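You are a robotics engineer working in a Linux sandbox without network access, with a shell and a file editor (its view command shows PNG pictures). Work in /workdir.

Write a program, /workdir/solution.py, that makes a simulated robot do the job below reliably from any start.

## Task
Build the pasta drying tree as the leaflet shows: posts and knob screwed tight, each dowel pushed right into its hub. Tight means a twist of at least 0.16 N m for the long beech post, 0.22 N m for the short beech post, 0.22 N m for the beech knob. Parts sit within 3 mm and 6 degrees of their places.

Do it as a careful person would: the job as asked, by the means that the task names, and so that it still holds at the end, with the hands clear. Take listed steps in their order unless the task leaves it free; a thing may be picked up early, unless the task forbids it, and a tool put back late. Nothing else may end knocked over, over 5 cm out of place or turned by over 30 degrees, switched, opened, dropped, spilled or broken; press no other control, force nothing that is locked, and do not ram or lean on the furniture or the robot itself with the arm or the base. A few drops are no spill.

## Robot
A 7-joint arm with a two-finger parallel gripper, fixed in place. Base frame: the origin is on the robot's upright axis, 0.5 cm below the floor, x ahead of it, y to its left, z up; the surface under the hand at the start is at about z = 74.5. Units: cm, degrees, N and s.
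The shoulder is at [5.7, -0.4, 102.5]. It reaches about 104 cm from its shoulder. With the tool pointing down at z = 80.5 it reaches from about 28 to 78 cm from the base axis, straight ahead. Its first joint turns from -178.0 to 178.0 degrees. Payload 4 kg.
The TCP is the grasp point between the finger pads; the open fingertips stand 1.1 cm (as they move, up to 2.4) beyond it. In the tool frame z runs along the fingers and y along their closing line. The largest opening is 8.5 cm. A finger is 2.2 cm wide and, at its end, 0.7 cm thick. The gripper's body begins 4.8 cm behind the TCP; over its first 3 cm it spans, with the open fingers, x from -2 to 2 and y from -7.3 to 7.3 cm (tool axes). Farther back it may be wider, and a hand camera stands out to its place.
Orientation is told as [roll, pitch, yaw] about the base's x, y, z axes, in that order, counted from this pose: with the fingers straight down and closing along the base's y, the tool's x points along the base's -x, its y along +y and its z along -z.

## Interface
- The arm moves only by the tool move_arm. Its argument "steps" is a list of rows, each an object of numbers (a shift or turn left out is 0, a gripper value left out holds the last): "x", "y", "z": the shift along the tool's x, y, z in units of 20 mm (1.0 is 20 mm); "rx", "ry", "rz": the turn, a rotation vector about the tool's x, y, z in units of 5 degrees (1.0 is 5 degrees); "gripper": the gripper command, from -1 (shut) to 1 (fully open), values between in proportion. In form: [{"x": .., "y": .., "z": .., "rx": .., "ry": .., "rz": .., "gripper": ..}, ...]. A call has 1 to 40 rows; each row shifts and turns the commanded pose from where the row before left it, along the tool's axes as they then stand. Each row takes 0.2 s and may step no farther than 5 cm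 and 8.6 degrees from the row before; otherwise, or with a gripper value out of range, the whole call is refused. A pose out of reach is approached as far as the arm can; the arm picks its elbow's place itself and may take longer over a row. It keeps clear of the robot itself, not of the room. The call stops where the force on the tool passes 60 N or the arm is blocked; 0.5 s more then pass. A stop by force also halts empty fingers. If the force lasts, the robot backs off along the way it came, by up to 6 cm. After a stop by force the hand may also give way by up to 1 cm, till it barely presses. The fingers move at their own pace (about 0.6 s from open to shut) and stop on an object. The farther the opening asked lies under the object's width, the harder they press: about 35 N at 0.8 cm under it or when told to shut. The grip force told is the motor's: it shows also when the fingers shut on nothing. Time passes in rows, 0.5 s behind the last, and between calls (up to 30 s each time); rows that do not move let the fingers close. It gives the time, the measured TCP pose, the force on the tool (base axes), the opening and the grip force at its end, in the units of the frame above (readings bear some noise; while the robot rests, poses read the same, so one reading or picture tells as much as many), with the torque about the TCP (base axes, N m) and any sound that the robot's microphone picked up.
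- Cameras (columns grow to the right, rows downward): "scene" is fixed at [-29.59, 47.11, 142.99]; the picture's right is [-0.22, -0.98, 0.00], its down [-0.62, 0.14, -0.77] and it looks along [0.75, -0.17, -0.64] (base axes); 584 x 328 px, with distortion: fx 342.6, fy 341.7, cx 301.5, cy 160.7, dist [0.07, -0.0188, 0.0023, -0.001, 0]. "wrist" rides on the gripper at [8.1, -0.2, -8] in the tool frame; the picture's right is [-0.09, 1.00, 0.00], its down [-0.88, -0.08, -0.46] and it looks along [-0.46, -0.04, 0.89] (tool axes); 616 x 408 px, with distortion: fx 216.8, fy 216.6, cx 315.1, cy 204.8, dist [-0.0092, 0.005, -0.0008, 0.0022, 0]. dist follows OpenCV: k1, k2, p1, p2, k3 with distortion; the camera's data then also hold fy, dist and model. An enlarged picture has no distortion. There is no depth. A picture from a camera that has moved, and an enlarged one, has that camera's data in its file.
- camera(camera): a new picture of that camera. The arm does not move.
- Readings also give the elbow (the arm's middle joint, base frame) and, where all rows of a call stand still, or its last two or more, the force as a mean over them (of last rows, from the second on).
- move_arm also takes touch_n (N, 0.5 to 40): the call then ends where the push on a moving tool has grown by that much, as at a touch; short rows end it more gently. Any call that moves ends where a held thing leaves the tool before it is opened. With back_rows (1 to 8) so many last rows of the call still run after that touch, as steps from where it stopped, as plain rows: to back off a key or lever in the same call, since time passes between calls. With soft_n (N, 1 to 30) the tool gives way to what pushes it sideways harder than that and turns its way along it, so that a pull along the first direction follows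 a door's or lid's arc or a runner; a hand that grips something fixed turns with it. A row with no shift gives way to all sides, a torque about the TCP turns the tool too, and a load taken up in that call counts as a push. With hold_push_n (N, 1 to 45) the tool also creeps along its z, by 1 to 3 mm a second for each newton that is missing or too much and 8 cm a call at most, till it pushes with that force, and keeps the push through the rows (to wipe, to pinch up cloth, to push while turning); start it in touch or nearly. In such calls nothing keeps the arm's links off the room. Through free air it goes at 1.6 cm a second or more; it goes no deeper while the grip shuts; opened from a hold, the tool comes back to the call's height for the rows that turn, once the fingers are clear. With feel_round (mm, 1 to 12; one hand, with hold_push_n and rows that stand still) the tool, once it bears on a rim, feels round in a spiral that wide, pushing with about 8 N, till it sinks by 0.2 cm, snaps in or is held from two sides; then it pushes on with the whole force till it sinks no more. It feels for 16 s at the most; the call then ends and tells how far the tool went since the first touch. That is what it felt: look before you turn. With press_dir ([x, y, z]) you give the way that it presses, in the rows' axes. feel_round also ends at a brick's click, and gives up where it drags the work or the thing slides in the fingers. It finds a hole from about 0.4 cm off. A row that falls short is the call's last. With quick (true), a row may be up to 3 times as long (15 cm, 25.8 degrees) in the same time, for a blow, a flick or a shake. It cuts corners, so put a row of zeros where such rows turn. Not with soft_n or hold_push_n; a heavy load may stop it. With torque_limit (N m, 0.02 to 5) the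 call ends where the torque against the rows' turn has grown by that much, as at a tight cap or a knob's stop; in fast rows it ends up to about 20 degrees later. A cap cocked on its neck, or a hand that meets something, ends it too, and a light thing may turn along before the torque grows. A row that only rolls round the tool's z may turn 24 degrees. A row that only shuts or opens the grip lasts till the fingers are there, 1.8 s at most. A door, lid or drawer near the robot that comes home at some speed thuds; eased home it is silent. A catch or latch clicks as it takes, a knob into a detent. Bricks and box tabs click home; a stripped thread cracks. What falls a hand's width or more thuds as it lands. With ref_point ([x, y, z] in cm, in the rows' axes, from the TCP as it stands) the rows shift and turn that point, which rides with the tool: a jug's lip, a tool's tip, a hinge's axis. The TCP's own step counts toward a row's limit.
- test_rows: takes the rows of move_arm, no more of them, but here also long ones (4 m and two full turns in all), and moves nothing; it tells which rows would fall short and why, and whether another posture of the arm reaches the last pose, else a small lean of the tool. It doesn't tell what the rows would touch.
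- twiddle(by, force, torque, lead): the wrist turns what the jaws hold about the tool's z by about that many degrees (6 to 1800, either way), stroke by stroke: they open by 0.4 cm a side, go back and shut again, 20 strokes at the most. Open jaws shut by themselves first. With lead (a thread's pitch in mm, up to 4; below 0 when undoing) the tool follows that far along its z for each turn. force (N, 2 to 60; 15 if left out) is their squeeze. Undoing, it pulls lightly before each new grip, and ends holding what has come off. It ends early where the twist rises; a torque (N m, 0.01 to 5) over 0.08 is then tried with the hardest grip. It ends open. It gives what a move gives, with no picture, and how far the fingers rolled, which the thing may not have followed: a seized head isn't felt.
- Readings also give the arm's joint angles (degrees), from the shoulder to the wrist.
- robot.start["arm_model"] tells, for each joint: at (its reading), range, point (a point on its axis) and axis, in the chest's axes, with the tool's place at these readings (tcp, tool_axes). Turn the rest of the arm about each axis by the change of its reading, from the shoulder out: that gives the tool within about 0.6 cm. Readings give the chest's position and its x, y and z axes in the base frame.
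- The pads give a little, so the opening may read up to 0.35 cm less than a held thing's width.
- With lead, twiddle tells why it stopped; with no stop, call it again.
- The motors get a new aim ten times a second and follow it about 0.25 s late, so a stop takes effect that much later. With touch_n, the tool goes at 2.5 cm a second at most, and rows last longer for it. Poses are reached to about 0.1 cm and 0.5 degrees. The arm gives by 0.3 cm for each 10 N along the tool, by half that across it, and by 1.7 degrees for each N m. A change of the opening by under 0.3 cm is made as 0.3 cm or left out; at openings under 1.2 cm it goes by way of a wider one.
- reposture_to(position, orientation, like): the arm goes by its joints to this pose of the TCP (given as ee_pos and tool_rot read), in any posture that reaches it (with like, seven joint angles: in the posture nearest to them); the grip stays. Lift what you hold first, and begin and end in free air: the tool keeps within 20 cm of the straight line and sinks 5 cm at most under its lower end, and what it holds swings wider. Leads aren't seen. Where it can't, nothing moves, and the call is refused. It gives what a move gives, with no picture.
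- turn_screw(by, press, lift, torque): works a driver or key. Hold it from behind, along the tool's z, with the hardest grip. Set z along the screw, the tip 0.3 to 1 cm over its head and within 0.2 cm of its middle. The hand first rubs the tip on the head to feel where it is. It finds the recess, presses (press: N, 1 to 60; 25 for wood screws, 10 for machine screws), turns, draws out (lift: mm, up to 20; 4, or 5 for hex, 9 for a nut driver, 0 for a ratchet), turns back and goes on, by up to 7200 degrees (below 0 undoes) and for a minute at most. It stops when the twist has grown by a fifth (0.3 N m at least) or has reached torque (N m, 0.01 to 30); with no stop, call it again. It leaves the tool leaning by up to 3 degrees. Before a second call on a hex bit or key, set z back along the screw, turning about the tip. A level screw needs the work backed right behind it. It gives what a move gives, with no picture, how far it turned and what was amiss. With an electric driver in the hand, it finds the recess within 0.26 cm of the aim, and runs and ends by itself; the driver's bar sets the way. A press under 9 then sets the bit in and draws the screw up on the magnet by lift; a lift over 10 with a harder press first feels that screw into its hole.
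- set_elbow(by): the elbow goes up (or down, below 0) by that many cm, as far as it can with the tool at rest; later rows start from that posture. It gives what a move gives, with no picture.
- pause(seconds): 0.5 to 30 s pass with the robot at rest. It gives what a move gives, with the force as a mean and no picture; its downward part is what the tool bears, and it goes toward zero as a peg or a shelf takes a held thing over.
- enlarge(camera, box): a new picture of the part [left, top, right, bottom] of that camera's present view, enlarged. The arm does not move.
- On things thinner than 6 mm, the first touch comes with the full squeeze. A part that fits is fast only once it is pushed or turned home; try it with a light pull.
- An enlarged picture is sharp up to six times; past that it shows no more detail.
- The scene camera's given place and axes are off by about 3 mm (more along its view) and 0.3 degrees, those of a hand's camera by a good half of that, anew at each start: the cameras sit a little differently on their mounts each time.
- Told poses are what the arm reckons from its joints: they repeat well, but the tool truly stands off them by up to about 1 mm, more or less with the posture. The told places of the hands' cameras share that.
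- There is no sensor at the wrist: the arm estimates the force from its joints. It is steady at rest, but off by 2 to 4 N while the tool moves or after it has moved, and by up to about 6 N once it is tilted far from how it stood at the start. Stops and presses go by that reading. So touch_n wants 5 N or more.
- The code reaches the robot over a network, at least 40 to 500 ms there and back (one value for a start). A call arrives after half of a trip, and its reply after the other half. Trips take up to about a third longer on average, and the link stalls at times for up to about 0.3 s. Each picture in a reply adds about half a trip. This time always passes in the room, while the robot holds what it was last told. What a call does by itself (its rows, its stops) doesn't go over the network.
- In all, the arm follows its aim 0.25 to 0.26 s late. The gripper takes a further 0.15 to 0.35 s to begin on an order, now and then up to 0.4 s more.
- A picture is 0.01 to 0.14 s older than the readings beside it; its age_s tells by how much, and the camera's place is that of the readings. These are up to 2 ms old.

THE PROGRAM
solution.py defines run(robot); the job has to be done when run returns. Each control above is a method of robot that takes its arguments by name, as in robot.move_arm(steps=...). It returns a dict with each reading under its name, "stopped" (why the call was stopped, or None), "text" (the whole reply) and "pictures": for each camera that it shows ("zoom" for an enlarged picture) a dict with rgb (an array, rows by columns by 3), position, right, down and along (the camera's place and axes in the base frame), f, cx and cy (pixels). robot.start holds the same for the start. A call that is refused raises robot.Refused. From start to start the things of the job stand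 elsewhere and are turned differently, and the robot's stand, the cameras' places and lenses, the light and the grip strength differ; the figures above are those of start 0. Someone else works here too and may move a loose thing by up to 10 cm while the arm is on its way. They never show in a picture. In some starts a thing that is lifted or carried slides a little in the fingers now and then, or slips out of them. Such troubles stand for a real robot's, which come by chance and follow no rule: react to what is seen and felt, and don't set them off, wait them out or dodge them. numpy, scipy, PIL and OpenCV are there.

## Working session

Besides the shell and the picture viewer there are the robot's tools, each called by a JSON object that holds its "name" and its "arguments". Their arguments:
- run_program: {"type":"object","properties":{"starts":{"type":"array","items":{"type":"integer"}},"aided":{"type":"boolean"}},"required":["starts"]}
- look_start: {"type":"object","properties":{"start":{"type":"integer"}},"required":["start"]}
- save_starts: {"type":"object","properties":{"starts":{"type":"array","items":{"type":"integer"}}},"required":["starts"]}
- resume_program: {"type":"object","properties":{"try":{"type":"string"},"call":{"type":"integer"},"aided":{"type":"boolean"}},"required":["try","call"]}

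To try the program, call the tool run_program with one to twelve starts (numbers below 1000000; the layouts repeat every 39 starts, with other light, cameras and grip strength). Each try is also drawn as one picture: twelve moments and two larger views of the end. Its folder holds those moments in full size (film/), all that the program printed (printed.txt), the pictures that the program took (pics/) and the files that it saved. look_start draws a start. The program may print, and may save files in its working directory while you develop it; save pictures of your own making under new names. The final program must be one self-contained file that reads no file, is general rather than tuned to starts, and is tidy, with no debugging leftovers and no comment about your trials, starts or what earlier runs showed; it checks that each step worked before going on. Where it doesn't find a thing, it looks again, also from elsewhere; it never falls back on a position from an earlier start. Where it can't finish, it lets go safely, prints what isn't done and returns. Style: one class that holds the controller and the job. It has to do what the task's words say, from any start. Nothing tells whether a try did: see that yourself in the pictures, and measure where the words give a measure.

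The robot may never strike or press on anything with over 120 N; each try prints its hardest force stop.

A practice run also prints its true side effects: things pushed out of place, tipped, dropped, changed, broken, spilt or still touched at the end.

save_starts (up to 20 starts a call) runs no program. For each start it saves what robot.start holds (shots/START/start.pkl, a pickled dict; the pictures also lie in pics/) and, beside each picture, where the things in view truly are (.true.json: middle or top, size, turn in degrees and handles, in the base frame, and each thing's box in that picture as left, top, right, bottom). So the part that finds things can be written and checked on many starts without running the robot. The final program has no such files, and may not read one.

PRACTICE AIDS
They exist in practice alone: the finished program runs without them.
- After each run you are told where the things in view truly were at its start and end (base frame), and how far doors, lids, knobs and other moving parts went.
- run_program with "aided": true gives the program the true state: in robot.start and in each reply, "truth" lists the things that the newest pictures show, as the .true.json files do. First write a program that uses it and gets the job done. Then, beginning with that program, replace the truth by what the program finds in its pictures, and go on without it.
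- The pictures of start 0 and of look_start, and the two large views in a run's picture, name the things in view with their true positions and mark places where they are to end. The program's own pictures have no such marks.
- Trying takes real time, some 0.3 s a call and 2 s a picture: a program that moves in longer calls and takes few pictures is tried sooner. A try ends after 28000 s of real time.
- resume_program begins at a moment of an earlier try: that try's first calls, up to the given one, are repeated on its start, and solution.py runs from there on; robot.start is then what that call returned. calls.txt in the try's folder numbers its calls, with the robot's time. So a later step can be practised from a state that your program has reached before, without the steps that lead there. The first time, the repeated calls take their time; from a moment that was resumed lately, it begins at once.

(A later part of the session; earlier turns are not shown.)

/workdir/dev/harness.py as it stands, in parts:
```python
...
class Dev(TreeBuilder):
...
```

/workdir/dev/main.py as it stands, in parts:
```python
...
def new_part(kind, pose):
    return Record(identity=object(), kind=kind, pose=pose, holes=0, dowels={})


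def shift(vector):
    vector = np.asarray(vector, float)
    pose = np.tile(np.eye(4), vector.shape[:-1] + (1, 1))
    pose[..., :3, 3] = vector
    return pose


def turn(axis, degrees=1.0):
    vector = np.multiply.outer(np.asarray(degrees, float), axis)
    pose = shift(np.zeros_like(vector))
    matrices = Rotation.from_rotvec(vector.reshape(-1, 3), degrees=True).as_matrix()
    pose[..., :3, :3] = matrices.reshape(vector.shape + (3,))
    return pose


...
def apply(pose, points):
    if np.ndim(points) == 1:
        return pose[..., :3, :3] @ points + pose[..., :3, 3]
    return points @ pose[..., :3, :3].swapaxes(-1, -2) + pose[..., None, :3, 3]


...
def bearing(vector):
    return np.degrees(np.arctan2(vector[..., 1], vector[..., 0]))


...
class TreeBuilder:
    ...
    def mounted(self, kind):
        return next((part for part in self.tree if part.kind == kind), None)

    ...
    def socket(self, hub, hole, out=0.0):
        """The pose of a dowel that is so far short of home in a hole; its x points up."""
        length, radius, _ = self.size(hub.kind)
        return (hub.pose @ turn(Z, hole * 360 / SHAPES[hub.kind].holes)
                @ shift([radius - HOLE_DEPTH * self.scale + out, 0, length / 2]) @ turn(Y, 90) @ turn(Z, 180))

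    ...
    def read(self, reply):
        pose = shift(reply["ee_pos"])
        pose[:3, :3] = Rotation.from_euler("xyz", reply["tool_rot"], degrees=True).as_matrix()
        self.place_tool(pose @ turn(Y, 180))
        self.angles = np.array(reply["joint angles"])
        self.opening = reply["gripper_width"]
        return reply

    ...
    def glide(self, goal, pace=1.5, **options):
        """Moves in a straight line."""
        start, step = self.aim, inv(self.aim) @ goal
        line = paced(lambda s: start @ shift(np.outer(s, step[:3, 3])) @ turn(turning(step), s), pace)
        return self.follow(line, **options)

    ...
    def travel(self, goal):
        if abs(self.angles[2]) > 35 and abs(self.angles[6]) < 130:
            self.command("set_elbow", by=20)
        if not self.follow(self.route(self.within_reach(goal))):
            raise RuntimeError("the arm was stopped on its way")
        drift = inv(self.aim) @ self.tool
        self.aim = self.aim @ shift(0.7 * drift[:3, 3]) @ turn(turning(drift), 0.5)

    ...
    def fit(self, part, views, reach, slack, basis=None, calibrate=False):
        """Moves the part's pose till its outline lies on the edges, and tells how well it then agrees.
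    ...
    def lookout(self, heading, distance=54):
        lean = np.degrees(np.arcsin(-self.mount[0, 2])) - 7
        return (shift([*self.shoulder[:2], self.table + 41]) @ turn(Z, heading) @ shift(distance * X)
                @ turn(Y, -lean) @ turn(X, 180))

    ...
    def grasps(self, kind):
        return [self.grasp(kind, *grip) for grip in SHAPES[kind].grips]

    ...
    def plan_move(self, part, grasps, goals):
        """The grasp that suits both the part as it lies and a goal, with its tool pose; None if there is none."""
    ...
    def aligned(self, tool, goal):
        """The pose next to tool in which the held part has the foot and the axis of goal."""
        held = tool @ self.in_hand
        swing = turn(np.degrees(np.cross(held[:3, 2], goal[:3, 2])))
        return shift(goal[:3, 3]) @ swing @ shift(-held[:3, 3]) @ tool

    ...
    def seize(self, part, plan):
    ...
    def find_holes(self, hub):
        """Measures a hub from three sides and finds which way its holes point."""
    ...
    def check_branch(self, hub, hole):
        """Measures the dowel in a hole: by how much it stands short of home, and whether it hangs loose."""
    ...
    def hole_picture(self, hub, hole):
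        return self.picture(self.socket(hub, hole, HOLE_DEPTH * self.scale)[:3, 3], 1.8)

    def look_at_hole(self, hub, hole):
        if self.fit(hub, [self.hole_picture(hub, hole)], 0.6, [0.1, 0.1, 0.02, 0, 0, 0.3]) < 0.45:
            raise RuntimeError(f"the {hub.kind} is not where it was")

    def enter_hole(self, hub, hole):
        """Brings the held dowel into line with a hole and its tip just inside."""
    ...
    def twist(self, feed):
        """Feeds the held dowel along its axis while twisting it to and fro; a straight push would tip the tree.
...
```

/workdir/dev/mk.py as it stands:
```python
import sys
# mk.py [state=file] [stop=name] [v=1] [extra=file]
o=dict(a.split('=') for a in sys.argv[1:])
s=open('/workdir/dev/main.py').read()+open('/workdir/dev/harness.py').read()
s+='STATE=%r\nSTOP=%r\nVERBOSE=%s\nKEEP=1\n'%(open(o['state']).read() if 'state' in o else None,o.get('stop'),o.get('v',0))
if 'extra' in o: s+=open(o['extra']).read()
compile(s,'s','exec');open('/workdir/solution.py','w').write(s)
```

```bash
cd /workdir && cat > dev/x3.py <<'E'
def setup(b):
    b.read(b.robot.start); b.aim=b.tool; b.quiet=True
    hub=b.mounted('green hub'); b.find_holes(hub)
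    hole=min(range(5),key=lambda h:abs(bearing(b.socket(hub,h)[:3,2])-33))
    d=hub.dowels[hole]=new_part('short dowel',b.socket(hub,hole)); b.tree.append(d)
    print('X',b.check_branch(hub,hole))
    b.seize(d,b.plan_move(d,b.grasps(d.kind),[d.pose])); b.look_at_hole(hub,hole)
    return hub,hole,d
def custom(b):
    hub,hole,d=setup(b)
    S=b.socket(hub,hole); T0=b.aligned(b.tool,S)
    def go(g,roll=0,x=0,y=0,pace=.15):
        b.aim=b.tool if 0 else b.aim
        b.glide(S@shift([x,y,g])@turn(Z,roll)@inv(S)@T0,pace)
        return '%.2f:%.0f'%(apply(inv(S),d.pose[:3,3])[2],(b.robot.last['contact_force']@S[:3,:3])[2])
    def f(s): return float(s.split(':')[1])
    def test(tag,roll=0):
        o=[go(g,roll) for g in (.5,-.25,.5)]
        print('X',tag,*o)
        if f(o[2])<-3.5 or f(o[0])>4.5:
            print('X tight', [go(g,roll) for g in (.3,0)]); raise KeyboardInterrupt
    for r in (0,5,10,15,20,30,40,-10,-20,-30,0): go(.5,r); test('roll %d'%r,r)
    for g in (1,1.4,1.7,2.0,2.5): print('X',go(g)); test('out %.1f'%g)
    for r in (8,16,24,-12): go(2.3,0); go(2.3,r); test('reenter %d'%r,r)
Dev.state=lambda s:b''
E
python dev/mk.py state=$(ls runs/044_start829/state_stack_knob*) extra=dev/x3.py
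```

```text
(no output)
```

{"name": "resume_program", "arguments": {"try": "046_start829", "call": 276, "aided": true}}

```text
start 829: the program ran to its end; ended at 1219 s after 97 calls; force stops 0; side effects: tree short dowel is still touched; picture: runs/047_start829/film.png
truly, at the start (base frame, cm): marble base middle [47.8, 25.3, 75.7], turned -70.0 degrees; green hub middle [31.8, 16.9, 75.4], turned -140.0 degrees; short dowel middle [33.6, 62.6, 76.0], turned -23.0 degrees; short dowel middle [36.6, 61.3, 76.0], turned -23.0 degrees; short dowel middle [39.4, 60.2, 76.0], turned -23.0 degrees; short dowel middle [42.6, 58.9, 76.0], turned -23.0 degrees; short dowel middle [45.6, 57.6, 76.0], turned -23.0 degrees; red hub middle [33.6, 39.5, 75.4], turned 76.0 degrees; long dowel middle [63.6, 4.8, 76.0], turned -57.0 degrees; long dowel middle [65.2, 2.2, 76.0], turned -57.0 degrees; long dowel middle [67.1, -0.6, 76.0], turned -57.0 degrees; long dowel middle [68.9, -3.3, 76.0], turned -57.0 degrees; long dowel middle [70.7, -6.0, 76.0], turned -57.0 degrees; long dowel middle [72.5, -8.7, 76.0], turned -57.0 degrees; long beech post middle [60.8, 19.2, 75.8], turned -114.0 degrees; short beech post middle [53.0, 52.0, 75.8], turned -142.0 degrees
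truly, at the end (base frame, cm): marble base middle [44.8, 25.5, 76.1], turned -103.0 degrees; green hub middle [44.4, 24.9, 90.6], turned -174.0 degrees; short dowel middle [33.6, 62.6, 76.0], turned -23.0 degrees; short dowel middle [36.6, 61.3, 76.0], turned -23.0 degrees; short dowel middle [39.4, 60.2, 76.0], turned -23.0 degrees; short dowel middle [42.6, 58.9, 76.0], turned -23.0 degrees; short dowel middle [50.4, 30.4, 90.7], turned 133.0 degrees; red hub middle [43.9, 24.5, 101.0], turned 17.0 degrees; long dowel middle [63.6, 4.8, 76.0], turned -57.0 degrees; long dowel middle [65.2, 2.2, 76.0], turned -57.0 degrees; long dowel middle [67.1, -0.6, 76.0], turned -57.0 degrees; long dowel middle [68.9, -3.3, 76.0], turned -57.0 degrees; long dowel middle [70.7, -6.0, 76.0], turned -57.0 degrees; long dowel middle [72.5, -8.7, 76.0], turned -57.0 degrees; long beech post middle [44.5, 25.1, 84.8], turned 164.0 degrees; short beech post middle [44.0, 24.6, 97.7], turned -76.0 degrees
```

```bash
cd /workdir && grep -a "^X\|CRASH\|Error" runs/047_start829/printed.txt | cut -c1-130
```

```text
X (np.float64(0.05072212556331124), np.True_)
X roll 0 0.48:1 0.03:7 0.43:0
X roll 5 0.48:1 0.02:7 0.47:-0
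X roll 10 0.47:-0 0.02:7 0.42:-1
X roll 15 0.48:-0 0.04:7 0.43:0
X roll 20 0.50:1 -0.01:8 0.43:0
X roll 30 0.44:1 0.04:10 0.43:2
X roll 40 0.43:1 0.11:10 0.38:1
X roll -10 0.51:1 0.05:7 0.49:0
X roll -20 0.50:0 0.02:7 0.43:1
X roll -30 0.49:0 -0.01:6 0.49:-1
X roll 0 0.50:1 0.00:7 0.45:0
X 0.90:0
X out 1.0 0.50:1 0.02:7 0.50:0
X 1.32:0
X out 1.4 0.53:1 0.03:7 0.45:-1
X 1.70:-1
X out 1.7 0.54:0 0.05:6 0.44:-0
X 1.95:-1
X out 2.0 0.47:1 -0.00:6 0.42:-1
X 2.43:-0
X out 2.5 0.48:-1 0.02:6 0.45:-1
X reenter 8 0.47:-0 0.04:6 0.47:-2
X reenter 16 0.88:9 0.22:10 0.74:6
X tight ['0.64:8', '0.37:9']
```

```bash
cd /workdir && python - <<'E'
s=open('dev/x3.py').read()
a=s.index("    def test(tag"); e=s.index("Dev.state")
s=s[:a]+'''    def test(roll=0,x=0,y=0):
        go(2.3,roll,x,y); b.aim=b.tool; go(2.0,roll,x,y); p=apply(inv(S),d.pose[:3,3])
        o=[go(g,roll,x,y) for g in (1.45,1.1)]
        tight=f(o[1])>3.5
        print('X',roll,x,y,p[:2],*o,'TIGHT'*tight,end=' ')
        if tight:
            for k in range(4): b.twist(-.3); print('%.0f'%(b.robot.last['contact_force']@S[:3,:3])[2],end=' ')
        print(go(2.3,roll,x,y))
    go(2.3)
    for a in [(0,0,0),(16,0,0),(0,0,0),(-16,0,0),(0,0,0),(0,0,.06),(0,0,0),(0,0,-.06),(0,0,0),(0,.06,0),(0,0,0),(0,-.06,0),(0,0,0),(0,0,.12),(0,0,-.12),(0,.12,0),(0,-.12,0),(0,0,0)]: test(*a)
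'''+s[e:]
open('dev/x3.py','w').write(s)
E
python dev/mk.py state=$(ls runs/044_start829/state_stack_knob*) extra=dev/x3.py
```

```text
(no output)
```

{"name": "resume_program", "arguments": {"try": "046_start829", "call": 276}}

```text
start 829: the program ran to its end; ended at 1270 s after 124 calls; force stops 0; side effects: tree short dowel is still touched; picture: runs/048_start829/film.png
truly, at the start (base frame, cm): marble base middle [47.8, 25.3, 75.7], turned -70.0 degrees; green hub middle [31.8, 16.9, 75.4], turned -140.0 degrees; short dowel middle [33.6, 62.6, 76.0], turned -23.0 degrees; short dowel middle [36.6, 61.3, 76.0], turned -23.0 degrees; short dowel middle [39.4, 60.2, 76.0], turned -23.0 degrees; short dowel middle [42.6, 58.9, 76.0], turned -23.0 degrees; short dowel middle [45.6, 57.6, 76.0], turned -23.0 degrees; red hub middle [33.6, 39.5, 75.4], turned 76.0 degrees; long dowel middle [63.6, 4.8, 76.0], turned -57.0 degrees; long dowel middle [65.2, 2.2, 76.0], turned -57.0 degrees; long dowel middle [67.1, -0.6, 76.0], turned -57.0 degrees; long dowel middle [68.9, -3.3, 76.0], turned -57.0 degrees; long dowel middle [70.7, -6.0, 76.0], turned -57.0 degrees; long dowel middle [72.5, -8.7, 76.0], turned -57.0 degrees; long beech post middle [60.8, 19.2, 75.8], turned -114.0 degrees; short beech post middle [53.0, 52.0, 75.8], turned -142.0 degrees
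truly, at the end (base frame, cm): marble base middle [44.9, 25.6, 75.7], turned -103.0 degrees; green hub middle [44.9, 25.5, 90.3], turned -173.0 degrees; short dowel middle [33.6, 62.6, 76.0], turned -23.0 degrees; short dowel middle [36.6, 61.3, 76.0], turned -23.0 degrees; short dowel middle [39.4, 60.2, 76.0], turned -23.0 degrees; short dowel middle [42.6, 58.9, 76.0], turned -23.0 degrees; short dowel middle [51.7, 31.7, 90.3], turned 132.0 degrees; red hub middle [44.9, 25.6, 100.7], turned 18.0 degrees; long dowel middle [63.6, 4.8, 76.0], turned -57.0 degrees; long dowel middle [65.2, 2.2, 76.0], turned -57.0 degrees; long dowel middle [67.1, -0.6, 76.0], turned -57.0 degrees; long dowel middle [68.9, -3.3, 76.0], turned -57.0 degrees; long dowel middle [70.7, -6.0, 76.0], turned -57.0 degrees; long dowel middle [72.5, -8.7, 76.0], turned -57.0 degrees; long beech post middle [44.9, 25.6, 84.5], turned 165.0 degrees; short beech post middle [44.9, 25.6, 97.4], turned -75.0 degrees
```

```bash
cd /workdir && grep -a "^X\|CRASH\|Error" runs/048_start829/printed.txt | cut -c1-130
```

```text
X (np.float64(0.04377275853729401), np.True_)
X 0 0 0 [-0.02 -0.03] 1.40:1 1.06:1  2.21:-1
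X 16 0 0 [-0.04  0.02] 1.42:1 1.24:4 TIGHT -1 1 0 0 2.35:0
X 0 0 0 [ 0.09 -0.02] 1.44:2 1.09:1  2.25:-1
X -16 0 0 [ 0.04 -0.03] 1.37:1 1.14:2  2.24:0
X 0 0 0 [-0.02  0.01] 1.48:1 1.08:1  2.17:0
X 0 0 0.06 [0.01 0.08] 1.47:3 1.11:2  2.21:1
X 0 0 0 [0.   0.02] 1.40:2 1.02:2  2.26:-1
X 0 0 -0.06 [-0.02 -0.15] 1.48:4 1.11:2  2.27:-1
X 0 0 0 [-0.03 -0.02] 1.38:0 1.02:0  2.17:-1
X 0 0.06 0 [0.11 0.03] 1.59:3 1.15:1  2.26:-1
X 0 0 0 [-0.    0.01] 1.58:3 1.14:1  2.30:-1
X 0 -0.06 0 [-0.11  0.07] 1.69:6 1.46:7 TIGHT -0 0 -0 1 2.41:1
X 0 0 0 [-0.05  0.  ] 1.43:0 1.06:1  2.21:1
X 0 0 0.12 [-0.06  0.09] 1.49:3 1.00:0  2.22:-1
X 0 0 -0.12 [ 0.04 -0.2 ] 1.52:2 1.10:1  2.19:-1
X 0 0.12 0 [ 0.1  -0.06] 1.61:4 1.15:1  2.27:-2
X 0 -0.12 0 [-0.06 -0.06] 1.77:5 1.41:8 TIGHT 6 -1 0 1 2.31:0
X 0 0 0 [ 0.06 -0.05] 1.42:1 1.03:1  2.22:-0
```

```bash
cd /workdir && python - <<'E'
s=open('dev/x3.py').read()
a=s.index("    go(2.3)\n"); e=s.index("Dev.state")
s=s[:a]+'''    go(2.3)
    for g in (3.5,4.5,5,5.5,6,7,9):
        go(g,pace=.7); go(2.3,pace=.7); print('X out',g,end=' '); test()
    for g,x,y in ((4.7,6,0),(4.2,0,1.55),(4.2,0,-1.55),(4.2,1.2,1.55),(4.2,-1.2,-1.55),(4.2,0,4),(4.2,0,-4),(9,0,0)):
        go(g,pace=.7); go(g,0,x,y,pace=1); go(4.2,pace=1); go(2.3,pace=.7); print('X via',g,x,y,end=' '); test()
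'''+s[e:]
open('dev/x3.py','w').write(s)
E
python dev/mk.py state=$(ls runs/044_start829/state_stack_knob*) extra=dev/x3.py
```

```text
(no output)
```

{"name": "resume_program", "arguments": {"try": "046_start829", "call": 276}}

```text
start 829: the program ran to its end; ended at 1369 s after 167 calls; force stops 0; side effects: tree short dowel is still touched; picture: runs/049_start829/film.png
truly, at the start (base frame, cm): marble base middle [47.8, 25.3, 75.7], turned -70.0 degrees; green hub middle [31.8, 16.9, 75.4], turned -140.0 degrees; short dowel middle [33.6, 62.6, 76.0], turned -23.0 degrees; short dowel middle [36.6, 61.3, 76.0], turned -23.0 degrees; short dowel middle [39.4, 60.2, 76.0], turned -23.0 degrees; short dowel middle [42.6, 58.9, 76.0], turned -23.0 degrees; short dowel middle [45.6, 57.6, 76.0], turned -23.0 degrees; red hub middle [33.6, 39.5, 75.4], turned 76.0 degrees; long dowel middle [63.6, 4.8, 76.0], turned -57.0 degrees; long dowel middle [65.2, 2.2, 76.0], turned -57.0 degrees; long dowel middle [67.1, -0.6, 76.0], turned -57.0 degrees; long dowel middle [68.9, -3.3, 76.0], turned -57.0 degrees; long dowel middle [70.7, -6.0, 76.0], turned -57.0 degrees; long dowel middle [72.5, -8.7, 76.0], turned -57.0 degrees; long beech post middle [60.8, 19.2, 75.8], turned -114.0 degrees; short beech post middle [53.0, 52.0, 75.8], turned -142.0 degrees
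truly, at the end (base frame, cm): marble base middle [44.9, 25.6, 75.7], turned -103.0 degrees; green hub middle [44.9, 25.5, 90.3], turned -173.0 degrees; short dowel middle [33.6, 62.6, 76.0], turned -23.0 degrees; short dowel middle [36.6, 61.3, 76.0], turned -23.0 degrees; short dowel middle [39.4, 60.2, 76.0], turned -23.0 degrees; short dowel middle [42.6, 58.9, 76.0], turned -23.0 degrees; short dowel middle [51.7, 31.7, 90.6], turned 131.0 degrees; red hub middle [44.8, 25.6, 100.7], turned 18.0 degrees; long dowel middle [63.6, 4.8, 76.0], turned -57.0 degrees; long dowel middle [65.2, 2.2, 76.0], turned -57.0 degrees; long dowel middle [67.1, -0.6, 76.0], turned -57.0 degrees; long dowel middle [68.9, -3.3, 76.0], turned -57.0 degrees; long dowel middle [70.7, -6.0, 76.0], turned -57.0 degrees; long dowel middle [72.5, -8.7, 76.0], turned -57.0 degrees; long beech post middle [44.9, 25.6, 84.5], turned 165.0 degrees; short beech post middle [44.9, 25.6, 97.4], turned -75.0 degrees
```

```bash
cd /workdir && grep -a "^X\|CRASH\|Error" runs/049_start829/printed.txt | cut -c1-130
```

```text
X (np.float64(0.06990244441128368), np.True_)
X out 3.5 X 0 0 0 [-0.04 -0.04] 1.50:-0 1.09:-1  2.23:-2
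X out 4.5 X 0 0 0 [0.06 0.07] 1.39:-0 1.05:0  2.26:-0
X out 5 X 0 0 0 [-0.05  0.05] 1.48:0 1.08:0  2.23:-0
X out 5.5 X 0 0 0 [ 0.01 -0.02] 1.43:1 1.04:2  2.22:-0
X out 6 X 0 0 0 [ 0.   -0.05] 1.57:4 1.36:7 TIGHT -0 1 0 -0 2.32:0
X out 7 X 0 0 0 [0.01 0.08] 1.52:3 1.13:3  2.27:-1
X out 9 X 0 0 0 [-0.    0.02] 1.52:2 1.44:7 TIGHT -2 -0 0 -1 2.42:-1
X via 4.7 6 0 X 0 0 0 [-0.02 -0.04] 1.54:3 1.41:7 TIGHT -3 -0 1 0 2.36:0
X via 4.2 0 1.55 X 0 0 0 [ 0.04 -0.01] 1.47:2 1.11:1  2.24:-1
X via 4.2 0 -1.55 X 0 0 0 [0.03 0.01] 1.43:0 1.10:0  2.26:-1
X via 4.2 1.2 1.55 X 0 0 0 [-0.05 -0.02] 1.48:1 1.10:2  2.21:0
X via 4.2 -1.2 -1.55 X 0 0 0 [ 0.01 -0.  ] 1.47:1 1.09:1  2.22:-0
X via 4.2 0 4 X 0 0 0 [-0.04 -0.  ] 1.53:4 1.39:7 TIGHT -3 0 -0 0 2.31:1
X via 4.2 0 -4 X 0 0 0 [ 0.05 -0.06] 1.59:2 1.34:7 TIGHT -3 -1 -1 -0 2.39:1
X via 9 0 0 X 0 0 0 [ 0.05 -0.07] 1.52:5 1.34:8 TIGHT -2 -1 -0 -1 2.33:-1
```

```bash
cd /workdir
python - <<'E'
s=open('dev/x3.py').read()
a=s.index("    def test("); e=s.index("Dev.state")
s=s[:a]+'''    def F(): return '%.2f:%.0f'%(apply(inv(S),d.pose[:3,3])[2],(b.robot.last['contact_force']@S[:3,:3])[2])
    def P(g,x=0,y=0,p=0,w=0): return S@shift([x,y,g])@turn(Y,p)@turn(X,w)@inv(S)@T0
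    def trim(T): b.aim=b.tool; b.glide(T,.5)
    go(2.3)
    for x,y,p,w in [(0,0,0,0),(.06,0,0,0),(-.06,0,0,0),(0,.06,0,0),(0,-.06,0,0),(0,0,2,0),(0,0,-2,0),(0,0,0,2),(0,0,0,-2),(0,0,0,0)]:
      for style in 'AB':
        b.glide(P(8),1.5); trim(P(4.2,x,y,p,w))
        if style=='A': trim(P(2.3,x,y,p,w)); trim(P(2.0,x,y,p,w))
        else: trim(P(3.1,x,y,p,w)); trim(P(2.8,x,y,p,w))
        q=apply(inv(S),d.pose[:3,3])[:2]
        b.glide(P(1.5 if style=='A' else 1.2,x,y,p,w),.2); o=[F()]
        for k in range(2 if style=='A' else 1): b.twist(.45); o.append(F())
        b.glide(shift(.35*S[:3,2])@b.aim,.15); o+=['|',F()]
        tight=f(o[-1])<-2.5
        if tight:
            for k in range(3): b.twist(-.35); o.append(F())
        print('X',style,x,y,p,w,q,*o,'' if tight else 'LOOSE')
        b.glide(P(2.6,x,y,p,w),.2)
        if f(F())<-4.5: print('X stuck',F()); return
'''+s[e:]
open('dev/x3.py','w').write(s)
E
python dev/mk.py state=$(ls runs/044_start829/state_stack_knob*) extra=dev/x3.py
```

```text
(no output)
```

{"name": "resume_program", "arguments": {"try": "046_start829", "call": 276}}

```text
start 829: the program ran to its end; ended at 1104 s after 39 calls; force stops 0; side effects: tree short dowel is still touched; picture: runs/050_start829/film.png
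truly, at the start (base frame, cm): marble base middle [47.8, 25.3, 75.7], turned -70.0 degrees; green hub middle [31.8, 16.9, 75.4], turned -140.0 degrees; short dowel middle [33.6, 62.6, 76.0], turned -23.0 degrees; short dowel middle [36.6, 61.3, 76.0], turned -23.0 degrees; short dowel middle [39.4, 60.2, 76.0], turned -23.0 degrees; short dowel middle [42.6, 58.9, 76.0], turned -23.0 degrees; short dowel middle [45.6, 57.6, 76.0], turned -23.0 degrees; red hub middle [33.6, 39.5, 75.4], turned 76.0 degrees; long dowel middle [63.6, 4.8, 76.0], turned -57.0 degrees; long dowel middle [65.2, 2.2, 76.0], turned -57.0 degrees; long dowel middle [67.1, -0.6, 76.0], turned -57.0 degrees; long dowel middle [68.9, -3.3, 76.0], turned -57.0 degrees; long dowel middle [70.7, -6.0, 76.0], turned -57.0 degrees; long dowel middle [72.5, -8.7, 76.0], turned -57.0 degrees; long beech post middle [60.8, 19.2, 75.8], turned -114.0 degrees; short beech post middle [53.0, 52.0, 75.8], turned -142.0 degrees
truly, at the end (base frame, cm): marble base middle [45.0, 25.7, 76.1], turned -103.0 degrees; green hub middle [45.7, 26.4, 90.7], turned -173.0 degrees; short dowel middle [33.6, 62.6, 76.0], turned -23.0 degrees; short dowel middle [36.6, 61.3, 76.0], turned -23.0 degrees; short dowel middle [39.4, 60.2, 76.0], turned -23.0 degrees; short dowel middle [42.6, 58.9, 76.0], turned -23.0 degrees; short dowel middle [51.6, 31.7, 90.2], turned 133.0 degrees; red hub middle [46.0, 26.9, 101.0], turned 18.0 degrees; long dowel middle [63.6, 4.8, 76.0], turned -57.0 degrees; long dowel middle [65.2, 2.2, 76.0], turned -57.0 degrees; long dowel middle [67.1, -0.6, 76.0], turned -57.0 degrees; long dowel middle [68.9, -3.3, 76.0], turned -57.0 degrees; long dowel middle [70.7, -6.0, 76.0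], turned -57.0 degrees; long dowel middle [72.5, -8.7, 76.0], turned -57.0 degrees; long beech post middle [45.4, 26.1, 84.9], turned 165.0 degrees; short beech post middle [45.9, 26.7, 97.8], turned -75.0 degrees
```

```bash
cd /workdir && grep -a "^X\|CRASH\|Error" $(ls -d runs/* | tail -1)/printed.txt | sed 's/0\.\([0-9]\)/.\1/g' | cut -c1-130
```

```text
X (np.float64(.03374823629896895), np.True_)
X A 0 0 0 0 [-.01 -.02] 1.59:0 1.11:-0 .61:-0 | .89:-0 LOOSE
X B 0 0 0 0 [-.03 -.08] 1.54:8 1.02:6 | 1.08:1 LOOSE
X stuck 2.23:-7
```

```bash
cd /workdir && python - <<'E'
s=open('dev/x3.py').read()
a=s.index("        b.glide(shift(.35"); e=s.index("        print('X',style")
s=s[:a]+'''        o.append('|'); fs=[]
        for k in range(10):
            b.twist(-.35); o.append(F()); fs.append(f(o[-1]))
            if float(o[-1].split(':')[0])>1.75 and fs[-1]>-3.5 or (k==1 and min(fs)>-1.5): break
        tight=min(fs)<-2.5
'''+s[e:]
open('dev/x3.py','w').write(s)
E
python dev/mk.py state=$(ls runs/044_start829/state_stack_knob*) extra=dev/x3.py
```

```text
(no output)
```

{"name": "resume_program", "arguments": {"try": "046_start829", "call": 276}}

```text
start 829: the program ran to its end; ended at 1665 s after 238 calls; force stops 0; side effects: tree short dowel is still touched; picture: runs/051_start829/film.png
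truly, at the start (base frame, cm): marble base middle [47.8, 25.3, 75.7], turned -70.0 degrees; green hub middle [31.8, 16.9, 75.4], turned -140.0 degrees; short dowel middle [33.6, 62.6, 76.0], turned -23.0 degrees; short dowel middle [36.6, 61.3, 76.0], turned -23.0 degrees; short dowel middle [39.4, 60.2, 76.0], turned -23.0 degrees; short dowel middle [42.6, 58.9, 76.0], turned -23.0 degrees; short dowel middle [45.6, 57.6, 76.0], turned -23.0 degrees; red hub middle [33.6, 39.5, 75.4], turned 76.0 degrees; long dowel middle [63.6, 4.8, 76.0], turned -57.0 degrees; long dowel middle [65.2, 2.2, 76.0], turned -57.0 degrees; long dowel middle [67.1, -0.6, 76.0], turned -57.0 degrees; long dowel middle [68.9, -3.3, 76.0], turned -57.0 degrees; long dowel middle [70.7, -6.0, 76.0], turned -57.0 degrees; long dowel middle [72.5, -8.7, 76.0], turned -57.0 degrees; long beech post middle [60.8, 19.2, 75.8], turned -114.0 degrees; short beech post middle [53.0, 52.0, 75.8], turned -142.0 degrees
truly, at the end (base frame, cm): marble base middle [45.0, 26.3, 75.7], turned -111.0 degrees; green hub middle [45.0, 26.3, 90.3], turned 180.0 degrees; short dowel middle [33.6, 62.6, 76.0], turned -23.0 degrees; short dowel middle [36.6, 61.3, 76.0], turned -23.0 degrees; short dowel middle [39.4, 60.2, 76.0], turned -23.0 degrees; short dowel middle [42.6, 58.9, 76.0], turned -23.0 degrees; short dowel middle [52.0, 32.0, 90.6], turned 134.0 degrees; red hub middle [44.9, 26.3, 100.7], turned 11.0 degrees; long dowel middle [63.6, 4.8, 76.0], turned -57.0 degrees; long dowel middle [65.2, 2.2, 76.0], turned -57.0 degrees; long dowel middle [67.1, -0.6, 76.0], turned -57.0 degrees; long dowel middle [68.9, -3.3, 76.0], turned -57.0 degrees; long dowel middle [70.7, -6.0, 76.0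], turned -57.0 degrees; long dowel middle [72.5, -8.7, 76.0], turned -57.0 degrees; long beech post middle [45.0, 26.3, 84.5], turned 158.0 degrees; short beech post middle [45.0, 26.3, 97.4], turned -82.0 degrees
```

```bash
cd /workdir && grep -a "^X\|CRASH\|Error" $(ls -d runs/* | tail -1)/printed.txt | sed 's/0\.\([0-9]\)/.\1/g' | cut -c1-130
```

```text
X (np.float64(.037572266632672324), np.True_)
X A 0 0 0 0 [-.06 -.01] 1.50:3 1.17:6 .73:6 | .69:-3 .90:-4 1.20:-4 1.69:-0 2.04:-1 
X B 0 0 0 0 [-.01  .07] 1.46:9 1.02:6 | .92:-1 1.09:-5 1.42:-5 2.02:0 
X A .06 0 0 0 [.08 .06] 1.64:3 1.10:0 .60:0 | .89:-1 1.16:-1 LOOSE
X B .06 0 0 0 [ .05 -.11] 1.46:6 .94:6 | .94:-2 1.13:-6 1.46:-5 1.93:1 
X A -.06 0 0 0 [-.15 -.01] 1.78:6 1.32:6 .84:7 | 1.13:7 1.46:7 LOOSE
X B -.06 0 0 0 [-.17 -.01] 1.52:8 1.00:8 | 1.35:7 1.63:7 LOOSE
X A 0 .06 0 0 [0.   .08] 1.75:5 1.26:5 .81:6 | .76:-0 .94:-4 1.20:-4 1.53:-5 2.15:1 
X B 0 .06 0 0 [-.06  .05] 1.46:7 .94:8 | 1.22:6 1.53:7 LOOSE
X A 0 -.06 0 0 [-.05 -.03] 1.82:7 1.30:6 .89:7 | .77:-0 .92:-4 1.23:-5 1.57:-6 2.09:-0 
X B 0 -.06 0 0 [-.08 -.07] 1.54:8 1.01:8 | 1.28:5 1.54:5 LOOSE
X A 0 0 2 0 [.04 .02] 1.78:7 1.34:5 .86:7 | .89:1 .98:-5 1.28:-4 1.81:0 
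X B 0 0 2 0 [.08 .04] 1.61:7 1.07:7 | 1.25:5 1.69:5 LOOSE
X A 0 0 -2 0 [ .04 -.02] 1.83:7 1.34:6 .83:7 | .93:4 1.01:-3 1.19:-4 1.78:1 
X B 0 0 -2 0 [-.03 -.02] 1.55:7 1.05:6 | 1.33:6 1.66:5 LOOSE
X A 0 0 0 2 [-.04 -.01] 1.60:4 1.23:7 .71:6 | .88:1 .97:-3 1.24:-5 1.70:1 2.06:1 
X B 0 0 0 2 [-.06 -.02] 1.54:7 1.14:8 | 1.25:3 1.24:-2 1.68:-0 2.03:-1 LOOSE
X A 0 0 0 -2 [-.07 -.04] 1.78:6 1.29:6 .79:6 | .75:-1 1.17:1 LOOSE
X B 0 0 0 -2 [.09 .07] 1.54:7 1.01:7 | 1.06:2 1.19:-4 1.66:0 1.92:-0 
X A 0 0 0 0 [-.06  .04] 1.85:7 1.46:8 .91:8 | 1.15:7 1.45:7 LOOSE
X B 0 0 0 0 [ .04 -.05] 1.57:9 .96:6 | 1.10:3 1.17:-3 1.37:-3 1.88:-1 
```

```bash
cd /workdir && python - <<'E'
s=open('dev/x3.py').read()
a=s.index("    go(2.3)\n"); e=s.index("Dev.state")
s=s[:a]+'''    go(2.3)
    for near in (2.8,2.4,2.2,2.0,1.9,1.8,1.7,1.6)*2+(2.8,)*6:
        b.glide(P(8),1.5); trim(P(4.2))
        b.fit(hub,[b.hole_picture(hub,hole)],.6,[.1,.1,.02,0,0,1]); S=b.socket(hub,hole); T0=b.aligned(b.tool,S)
        trim(P(3.0)); b.glide(P(near),.1); o=[F()]; b.glide(P(3.0),.3); trim(P(2.8))
        q=apply(inv(S),d.pose[:3,3])[:2]
        b.glide(P(1.3),.2); o+=[F()]
        b.twist(.35); o.append(F())
        o.append('|'); fs=[]
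        for k in range(10):
            b.twist(-.35); o.append(F()); fs.append(f(o[-1]))
            if float(o[-1].split(':')[0])>1.7 and fs[-1]>-3.5: break
        print('X',near,q,*o)
        b.glide(P(2.6),.2)
        if f(F())<-4.5: print('X stuck',F()); return
'''+s[e:]
open('dev/x3.py','w').write(s)
E
python dev/mk.py state=$(ls runs/044_start829/state_stack_knob*) extra=dev/x3.py
```

```text
(no output)
```

{"name": "resume_program", "arguments": {"try": "046_start829", "call": 276}}

```text
start 829: the program ran to its end; ended at 1748 s after 304 calls; force stops 0; side effects: tree short dowel is still touched; picture: runs/052_start829/film.png
truly, at the start (base frame, cm): marble base middle [47.8, 25.3, 75.7], turned -70.0 degrees; green hub middle [31.8, 16.9, 75.4], turned -140.0 degrees; short dowel middle [33.6, 62.6, 76.0], turned -23.0 degrees; short dowel middle [36.6, 61.3, 76.0], turned -23.0 degrees; short dowel middle [39.4, 60.2, 76.0], turned -23.0 degrees; short dowel middle [42.6, 58.9, 76.0], turned -23.0 degrees; short dowel middle [45.6, 57.6, 76.0], turned -23.0 degrees; red hub middle [33.6, 39.5, 75.4], turned 76.0 degrees; long dowel middle [63.6, 4.8, 76.0], turned -57.0 degrees; long dowel middle [65.2, 2.2, 76.0], turned -57.0 degrees; long dowel middle [67.1, -0.6, 76.0], turned -57.0 degrees; long dowel middle [68.9, -3.3, 76.0], turned -57.0 degrees; long dowel middle [70.7, -6.0, 76.0], turned -57.0 degrees; long dowel middle [72.5, -8.7, 76.0], turned -57.0 degrees; long beech post middle [60.8, 19.2, 75.8], turned -114.0 degrees; short beech post middle [53.0, 52.0, 75.8], turned -142.0 degrees
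truly, at the end (base frame, cm): marble base middle [44.9, 25.6, 75.7], turned -103.0 degrees; green hub middle [45.0, 25.6, 90.3], turned -173.0 degrees; short dowel middle [33.6, 62.6, 76.0], turned -23.0 degrees; short dowel middle [36.6, 61.3, 76.0], turned -23.0 degrees; short dowel middle [39.4, 60.2, 76.0], turned -23.0 degrees; short dowel middle [42.6, 58.9, 76.0], turned -23.0 degrees; short dowel middle [51.8, 31.9, 90.5], turned 133.0 degrees; red hub middle [44.9, 25.6, 100.7], turned 18.0 degrees; long dowel middle [63.6, 4.8, 76.0], turned -57.0 degrees; long dowel middle [65.2, 2.2, 76.0], turned -57.0 degrees; long dowel middle [67.1, -0.6, 76.0], turned -57.0 degrees; long dowel middle [68.9, -3.3, 76.0], turned -57.0 degrees; long dowel middle [70.7, -6.0, 76.0], turned -57.0 degrees; long dowel middle [72.5, -8.7, 76.0], turned -57.0 degrees; long beech post middle [44.9, 25.6, 84.5], turned 165.0 degrees; short beech post middle [44.9, 25.6, 97.4], turned -75.0 degrees
```

```bash
cd /workdir && grep -a "^X\|CRASH\|Error" $(ls -d runs/* | tail -1)/printed.txt | sed 's/0\.\([0-9]\)/.\1/g' | cut -c1-90
```

```text
X (np.float64(.04849107827108412), np.True_)
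X 2.8 [ .01 -.02] 2.83:-0 1.33:0 1.03:-0 | 1.27:1 1.61:0 1.94:1
X 2.4 [.05 .04] 2.50:-0 1.48:5 1.18:5 | 1.19:-4 1.64:-0 1.98:2
X 2.2 [.06 .03] 2.22:2 1.51:5 1.19:4 | 1.21:-4 1.64:0 1.97:-1
X 2.0 [ .13 -.03] 2.01:1 1.56:4 1.20:4 | 1.23:-3 1.70:-1 2.01:-1
X 1.9 [ .06 -.06] 1.94:1 1.35:-1 1.09:2 | 1.36:0 1.68:0 1.96:-0
X 1.8 [.01 .01] 1.80:1 1.50:4 1.18:3 | 1.19:-3 1.53:-5 1.98:-1
X 1.7 [ .06 -.02] 1.73:1 1.56:4 1.28:5 | 1.26:-3 1.77:0
X 1.6 [ .06 -.08] 1.73:1 1.54:5 1.27:5 | 1.26:-3 1.54:-5 2.02:-1
X 2.8 [ .04 -.14] 2.87:-0 1.52:3 1.25:5 | 1.25:-4 1.72:-1
X 2.4 [-.04 -.07] 2.50:0 1.52:5 1.23:3 | 1.22:-4 1.72:1
X 2.2 [ .06 -.01] 2.28:-0 1.55:5 1.25:4 | 1.24:-4 1.47:-6 1.94:-1
X 2.0 [ .13 -.04] 2.03:-0 1.56:3 1.26:3 | 1.25:-3 1.49:-6 1.99:0
X 1.9 [.09 .07] 1.93:1 1.52:5 1.19:5 | 1.19:-2 1.50:-5 1.90:-0
X 1.8 [.07 .07] 1.87:1 1.57:4 1.26:5 | 1.23:-2 1.52:-4 1.95:-1
X 1.7 [.09 .07] 1.85:3 1.58:6 1.25:4 | 1.23:-2 1.47:-5 1.98:0
X 1.6 [.05 .08] 1.83:5 1.54:4 1.22:4 | 1.19:-4 1.47:-3 1.93:-1
X 2.8 [-0.   -.06] 2.85:-0 1.57:4 1.31:5 | 1.28:-5 1.78:1
X 2.8 [-.01 -.04] 2.90:0 1.60:5 1.28:5 | 1.27:-4 1.53:-5 2.05:1
X 2.8 [ .05 -0.  ] 2.85:1 1.57:6 1.25:5 | 1.24:-5 1.54:-4 2.00:-0
X 2.8 [-0.   -.12] 2.79:-0 1.60:5 1.28:4 | 1.26:-3 1.51:-4 2.03:1
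X 2.8 [ .03 -.09] 2.76:1 1.58:7 1.30:4 | 1.27:-3 1.54:-3 2.04:-1
X 2.8 [-.01  0.  ] 2.83:-0 1.55:6 1.23:5 | 1.18:-3 1.41:-5 1.94:0
```

```bash
cd /workdir && python - <<'E'
s=open('dev/x3.py').read()
a=s.index("    go(2.3)\n"); e=s.index("Dev.state")
s=s[:a]+'''    go(2.3); res={}
    for style in ('slow','fast','twist','tilt')*10:
        b.glide(P(8),1.5); trim(P(4.2))
        if style=='slow': b.fit(hub,[b.hole_picture(hub,hole)],.6,[.1,.1,.02,0,0,1]); S=b.socket(hub,hole); T0=b.aligned(b.tool,S)
        p=3*(style=='tilt')
        trim(P(2.8,0,0,p)); trim(P(2.4,0,0,p))
        if style=='twist': b.twist(1.1)
        else: b.glide(P(1.25,0,0,p),{'slow':.035,'fast':.7,'tilt':.2}[style])
        o=F(); res.setdefault(style,[]).append(o)
        for k in range(10):
            b.twist(-.45); o=F()
            if float(o.split(':')[0])>1.7 and f(o)>-3.5: break
        b.glide(P(2.6,0,0,p),.2)
        if f(F())<-4.5: print('X stuck',F()); break
    for k,v in res.items(): print('X',k,*v)
'''+s[e:]
open('dev/x3.py','w').write(s)
E
python dev/mk.py state=$(ls runs/044_start829/state_stack_knob*) extra=dev/x3.py
```

```text
(no output)
```

{"name": "resume_program", "arguments": {"try": "046_start829", "call": 276}}

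```text
start 829: the program ran to its end; ended at 1797 s after 325 calls; force stops 0; side effects: tree short dowel is still touched; picture: runs/053_start829/film.png
truly, at the start (base frame, cm): marble base middle [47.8, 25.3, 75.7], turned -70.0 degrees; green hub middle [31.8, 16.9, 75.4], turned -140.0 degrees; short dowel middle [33.6, 62.6, 76.0], turned -23.0 degrees; short dowel middle [36.6, 61.3, 76.0], turned -23.0 degrees; short dowel middle [39.4, 60.2, 76.0], turned -23.0 degrees; short dowel middle [42.6, 58.9, 76.0], turned -23.0 degrees; short dowel middle [45.6, 57.6, 76.0], turned -23.0 degrees; red hub middle [33.6, 39.5, 75.4], turned 76.0 degrees; long dowel middle [63.6, 4.8, 76.0], turned -57.0 degrees; long dowel middle [65.2, 2.2, 76.0], turned -57.0 degrees; long dowel middle [67.1, -0.6, 76.0], turned -57.0 degrees; long dowel middle [68.9, -3.3, 76.0], turned -57.0 degrees; long dowel middle [70.7, -6.0, 76.0], turned -57.0 degrees; long dowel middle [72.5, -8.7, 76.0], turned -57.0 degrees; long beech post middle [60.8, 19.2, 75.8], turned -114.0 degrees; short beech post middle [53.0, 52.0, 75.8], turned -142.0 degrees
truly, at the end (base frame, cm): marble base middle [44.9, 25.6, 75.7], turned -103.0 degrees; green hub middle [44.9, 25.6, 90.3], turned -172.0 degrees; short dowel middle [33.6, 62.6, 76.0], turned -23.0 degrees; short dowel middle [36.6, 61.3, 76.0], turned -23.0 degrees; short dowel middle [39.4, 60.2, 76.0], turned -23.0 degrees; short dowel middle [42.6, 58.9, 76.0], turned -23.0 degrees; short dowel middle [51.7, 32.2, 90.7], turned 132.0 degrees; red hub middle [44.8, 25.6, 100.7], turned 20.0 degrees; long dowel middle [63.6, 4.8, 76.0], turned -57.0 degrees; long dowel middle [65.2, 2.2, 76.0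], turned -57.0 degrees; long dowel middle [67.1, -0.6, 76.0], turned -57.0 degrees; long dowel middle [68.9, -3.3, 76.0], turned -57.0 degrees; long dowel middle [70.7, -6.0, 76.0], turned -57.0 degrees; long dowel middle [72.5, -8.7, 76.0], turned -57.0 degrees; long beech post middle [44.9, 25.6, 84.5], turned 166.0 degrees; short beech post middle [44.9, 25.6, 97.4], turned -74.0 degrees
```

```bash
cd /workdir && grep -a "^X\|CRASH\|Error" $(ls -d runs/* | tail -1)/printed.txt | sed 's/0\.\([0-9]\)/.\1/g' | cut -c1-120
```

```text
X (np.float64(.07032077209029808), np.True_)
X slow 1.48:5 1.52:4 1.60:8 1.64:7 1.52:4 1.62:6 1.55:5 1.50:6 1.50:6 1.59:5
X fast 1.49:7 1.45:6 1.44:5 1.45:5 1.50:4 1.45:6 1.57:6 1.54:6 1.50:5 1.51:5
X twist 1.32:-1 1.47:4 1.46:4 1.48:4 1.46:4 1.51:5 1.48:4 1.46:5 1.43:5 1.42:5
X tilt 1.53:6 1.47:5 1.49:5 1.52:5 1.44:4 1.47:7 1.57:5 1.56:6 1.50:5 1.55:5
```

```bash
cd /workdir && python - <<'E'
s=open('dev/x3.py').read()
a=s.index("    go(2.3); res"); e=s.index("Dev.state")
s=s[:a]+'''    res={}
    for style in ('near','far')*12:
        go(2.8)
        b.tree.remove(hub.dowels.pop(hole))
        b.glide(shift((1.5 if style=='near' else 7)*S[:3,2])@b.aim); b.glide(shift(6*Z)@b.aim)
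        b.enter_hole(hub,hole); S=b.socket(hub,hole); T0=b.aligned(b.tool,S)
        b.twist(.3)
        o=F(); res.setdefault(style,[]).append(o)
        for k in range(10):
            b.twist(-.45); o=F()
            if float(o.split(':')[0])>1.7 and f(o)>-3.5: break
        b.glide(P(2.6),.2)
        if f(F())<-4.5: print('X stuck',F()); break
        trim(P(2.1)); b.glide(P(1.2),.2); o=F(); res.setdefault('again',[]).append(o)
        if f(o)<3: b.twist(.7); b.twist(.7)
        else:
            for k in range(10):
                b.twist(-.45); o=F()
                if float(o.split(':')[0])>1.7 and f(o)>-3.5: break
    for k,v in res.items(): print('X',k,*v)
'''+s[e:]
open('dev/x3.py','w').write(s)
E
python dev/mk.py state=$(ls runs/044_start829/state_stack_knob*) extra=dev/x3.py
```

```text
(no output)
```

{"name": "resume_program", "arguments": {"try": "046_start829", "call": 276}}

```text
start 829: the program ran to its end; ended at 1200 s after 81 calls; force stops 0; side effects: tree short dowel is still touched; picture: runs/054_start829/film.png
truly, at the start (base frame, cm): marble base middle [47.8, 25.3, 75.7], turned -70.0 degrees; green hub middle [31.8, 16.9, 75.4], turned -140.0 degrees; short dowel middle [33.6, 62.6, 76.0], turned -23.0 degrees; short dowel middle [36.6, 61.3, 76.0], turned -23.0 degrees; short dowel middle [39.4, 60.2, 76.0], turned -23.0 degrees; short dowel middle [42.6, 58.9, 76.0], turned -23.0 degrees; short dowel middle [45.6, 57.6, 76.0], turned -23.0 degrees; red hub middle [33.6, 39.5, 75.4], turned 76.0 degrees; long dowel middle [63.6, 4.8, 76.0], turned -57.0 degrees; long dowel middle [65.2, 2.2, 76.0], turned -57.0 degrees; long dowel middle [67.1, -0.6, 76.0], turned -57.0 degrees; long dowel middle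 [68.9, -3.3, 76.0], turned -57.0 degrees; long dowel middle [70.7, -6.0, 76.0], turned -57.0 degrees; long dowel middle [72.5, -8.7, 76.0], turned -57.0 degrees; long beech post middle [60.8, 19.2, 75.8], turned -114.0 degrees; short beech post middle [53.0, 52.0, 75.8], turned -142.0 degrees
truly, at the end (base frame, cm): marble base middle [44.9, 25.5, 75.7], turned -104.0 degrees; green hub middle [45.0, 25.5, 90.3], turned -174.0 degrees; short dowel middle [33.6, 62.6, 76.0], turned -23.0 degrees; short dowel middle [36.6, 61.3, 76.0], turned -23.0 degrees; short dowel middle [39.4, 60.2, 76.0], turned -23.0 degrees; short dowel middle [42.6, 58.9, 76.0], turned -23.0 degrees; short dowel middle [57.3, 36.8, 96.2], turned 131.0 degrees; red hub middle [44.9, 25.5, 100.7], turned 17.0 degrees; long dowel middle [63.6, 4.8, 76.0], turned -57.0 degrees; long dowel middle [65.2, 2.2, 76.0], turned -57.0 degrees; long dowel middle [67.1, -0.6, 76.0], turned -57.0 degrees; long dowel middle [68.9, -3.3, 76.0], turned -57.0 degrees; long dowel middle [70.7, -6.0, 76.0], turned -57.0 degrees; long dowel middle [72.5, -8.7, 76.0], turned -57.0 degrees; long beech post middle [44.9, 25.5, 84.5], turned 164.0 degrees; short beech post middle [44.9, 25.5, 97.4], turned -76.0 degrees
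```

```bash
cd /workdir && grep -a "^X\|CRASH\|Error" $(ls -d runs/* | tail -1)/printed.txt | sed 's/0\.\([0-9]\)/.\1/g' | cut -c1-220
```

```text
X (np.float64(.03822192877372288), np.True_)
CRASH Traceback (most recent call last):
    raise RuntimeError("the arm was stopped on its way")
RuntimeError: the arm was stopped on its way
```

```bash
cd /workdir && grep -a "move_arm" runs/054_start829/printed.txt | cut -c1-260; python - <<'E'
s=open('dev/x3.py').read()
s=s.replace("b.glide(shift((1.5 if style=='near' else 7)*S[:3,2])@b.aim); b.glide(shift(6*Z)@b.aim)","b.glide(shift(1.5*S[:3,2])@b.aim); b.glide(shift(6*Z)@b.aim)\n        if style=='far': b.travel(b.lookout(b.ahead))")
open('dev/x3.py','w').write(s)
E
python dev/mk.py state=$(ls runs/044_start829/state_stack_knob*) extra=dev/x3.py
```

```text
   #273 t1200 move_arm [58.14 37.72 97.22] F [ 0. -2. -1.] q [ 45  71  15   2   7 118   4] ['out of reach, approached as far as the arm can: row 1 (row 1: joint 4, 6 at its end (1 is at the shoulder); short by 0.7 cm and 0.0 degrees)']
```

{"name": "resume_program", "arguments": {"try": "046_start829", "call": 276}}

```text
start 829: the program ran to its end; ended at 1605 s after 261 calls; force stops 0; side effects: tree short dowel is still touched; picture: runs/055_start829/film.png
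truly, at the start (base frame, cm): marble base middle [47.8, 25.3, 75.7], turned -70.0 degrees; green hub middle [31.8, 16.9, 75.4], turned -140.0 degrees; short dowel middle [33.6, 62.6, 76.0], turned -23.0 degrees; short dowel middle [36.6, 61.3, 76.0], turned -23.0 degrees; short dowel middle [39.4, 60.2, 76.0], turned -23.0 degrees; short dowel middle [42.6, 58.9, 76.0], turned -23.0 degrees; short dowel middle [45.6, 57.6, 76.0], turned -23.0 degrees; red hub middle [33.6, 39.5, 75.4], turned 76.0 degrees; long dowel middle [63.6, 4.8, 76.0], turned -57.0 degrees; long dowel middle [65.2, 2.2, 76.0], turned -57.0 degrees; long dowel middle [67.1, -0.6, 76.0], turned -57.0 degrees; long dowel middle [68.9, -3.3, 76.0], turned -57.0 degrees; long dowel middle [70.7, -6.0, 76.0], turned -57.0 degrees; long dowel middle [72.5, -8.7, 76.0], turned -57.0 degrees; long beech post middle [60.8, 19.2, 75.8], turned -114.0 degrees; short beech post middle [53.0, 52.0, 75.8], turned -142.0 degrees
truly, at the end (base frame, cm): marble base middle [50.7, 32.2, 77.3], turned -100.0 degrees; green hub middle [49.3, 29.3, 91.5], turned -149.0 degrees; short dowel middle [39.4, 60.2, 76.0], turned -23.0 degrees; short dowel middle [42.6, 58.9, 76.0], turned -23.0 degrees; short dowel middle [52.7, 36.1, 93.4], turned 141.0 degrees; red hub middle [48.2, 27.3, 101.7], turned 43.0 degrees; long dowel middle [63.6, 4.8, 76.0], turned -57.0 degrees; long dowel middle [65.2, 2.2, 76.0], turned -57.0 degrees; long dowel middle [67.1, -0.6, 76.0], turned -57.0 degrees; long dowel middle [68.9, -3.3, 76.0], turned -57.0 degrees; long dowel middle [70.7, -6.0, 76.0], turned -57.0 degrees; long dowel middle [72.5, -8.7, 76.0], turned -57.0 degrees; long beech post middle [49.8, 30.5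, 85.8], turned -171.0 degrees; short beech post middle [48.5, 28.0, 98.5], turned -50.0 degrees; beech knob middle [47.8, 26.6, 105.2], turned 170.0 degrees; pasta tree leaflet middle [79.0, 34.2, 87.6], turned -46.0 degrees
```

```bash
cd /workdir && grep -a "^X\|CRASH\|Error" $(ls -d runs/* | tail -1)/printed.txt | sed 's/0\.\([0-9]\)/.\1/g' | cut -c1-220
```

```text
X (np.float64(.04704655747036668), np.True_)
CRASH Traceback (most recent call last):
    raise RuntimeError(f"the {part.kind} sits badly in the fingers")
RuntimeError: the short dowel sits badly in the fingers
```

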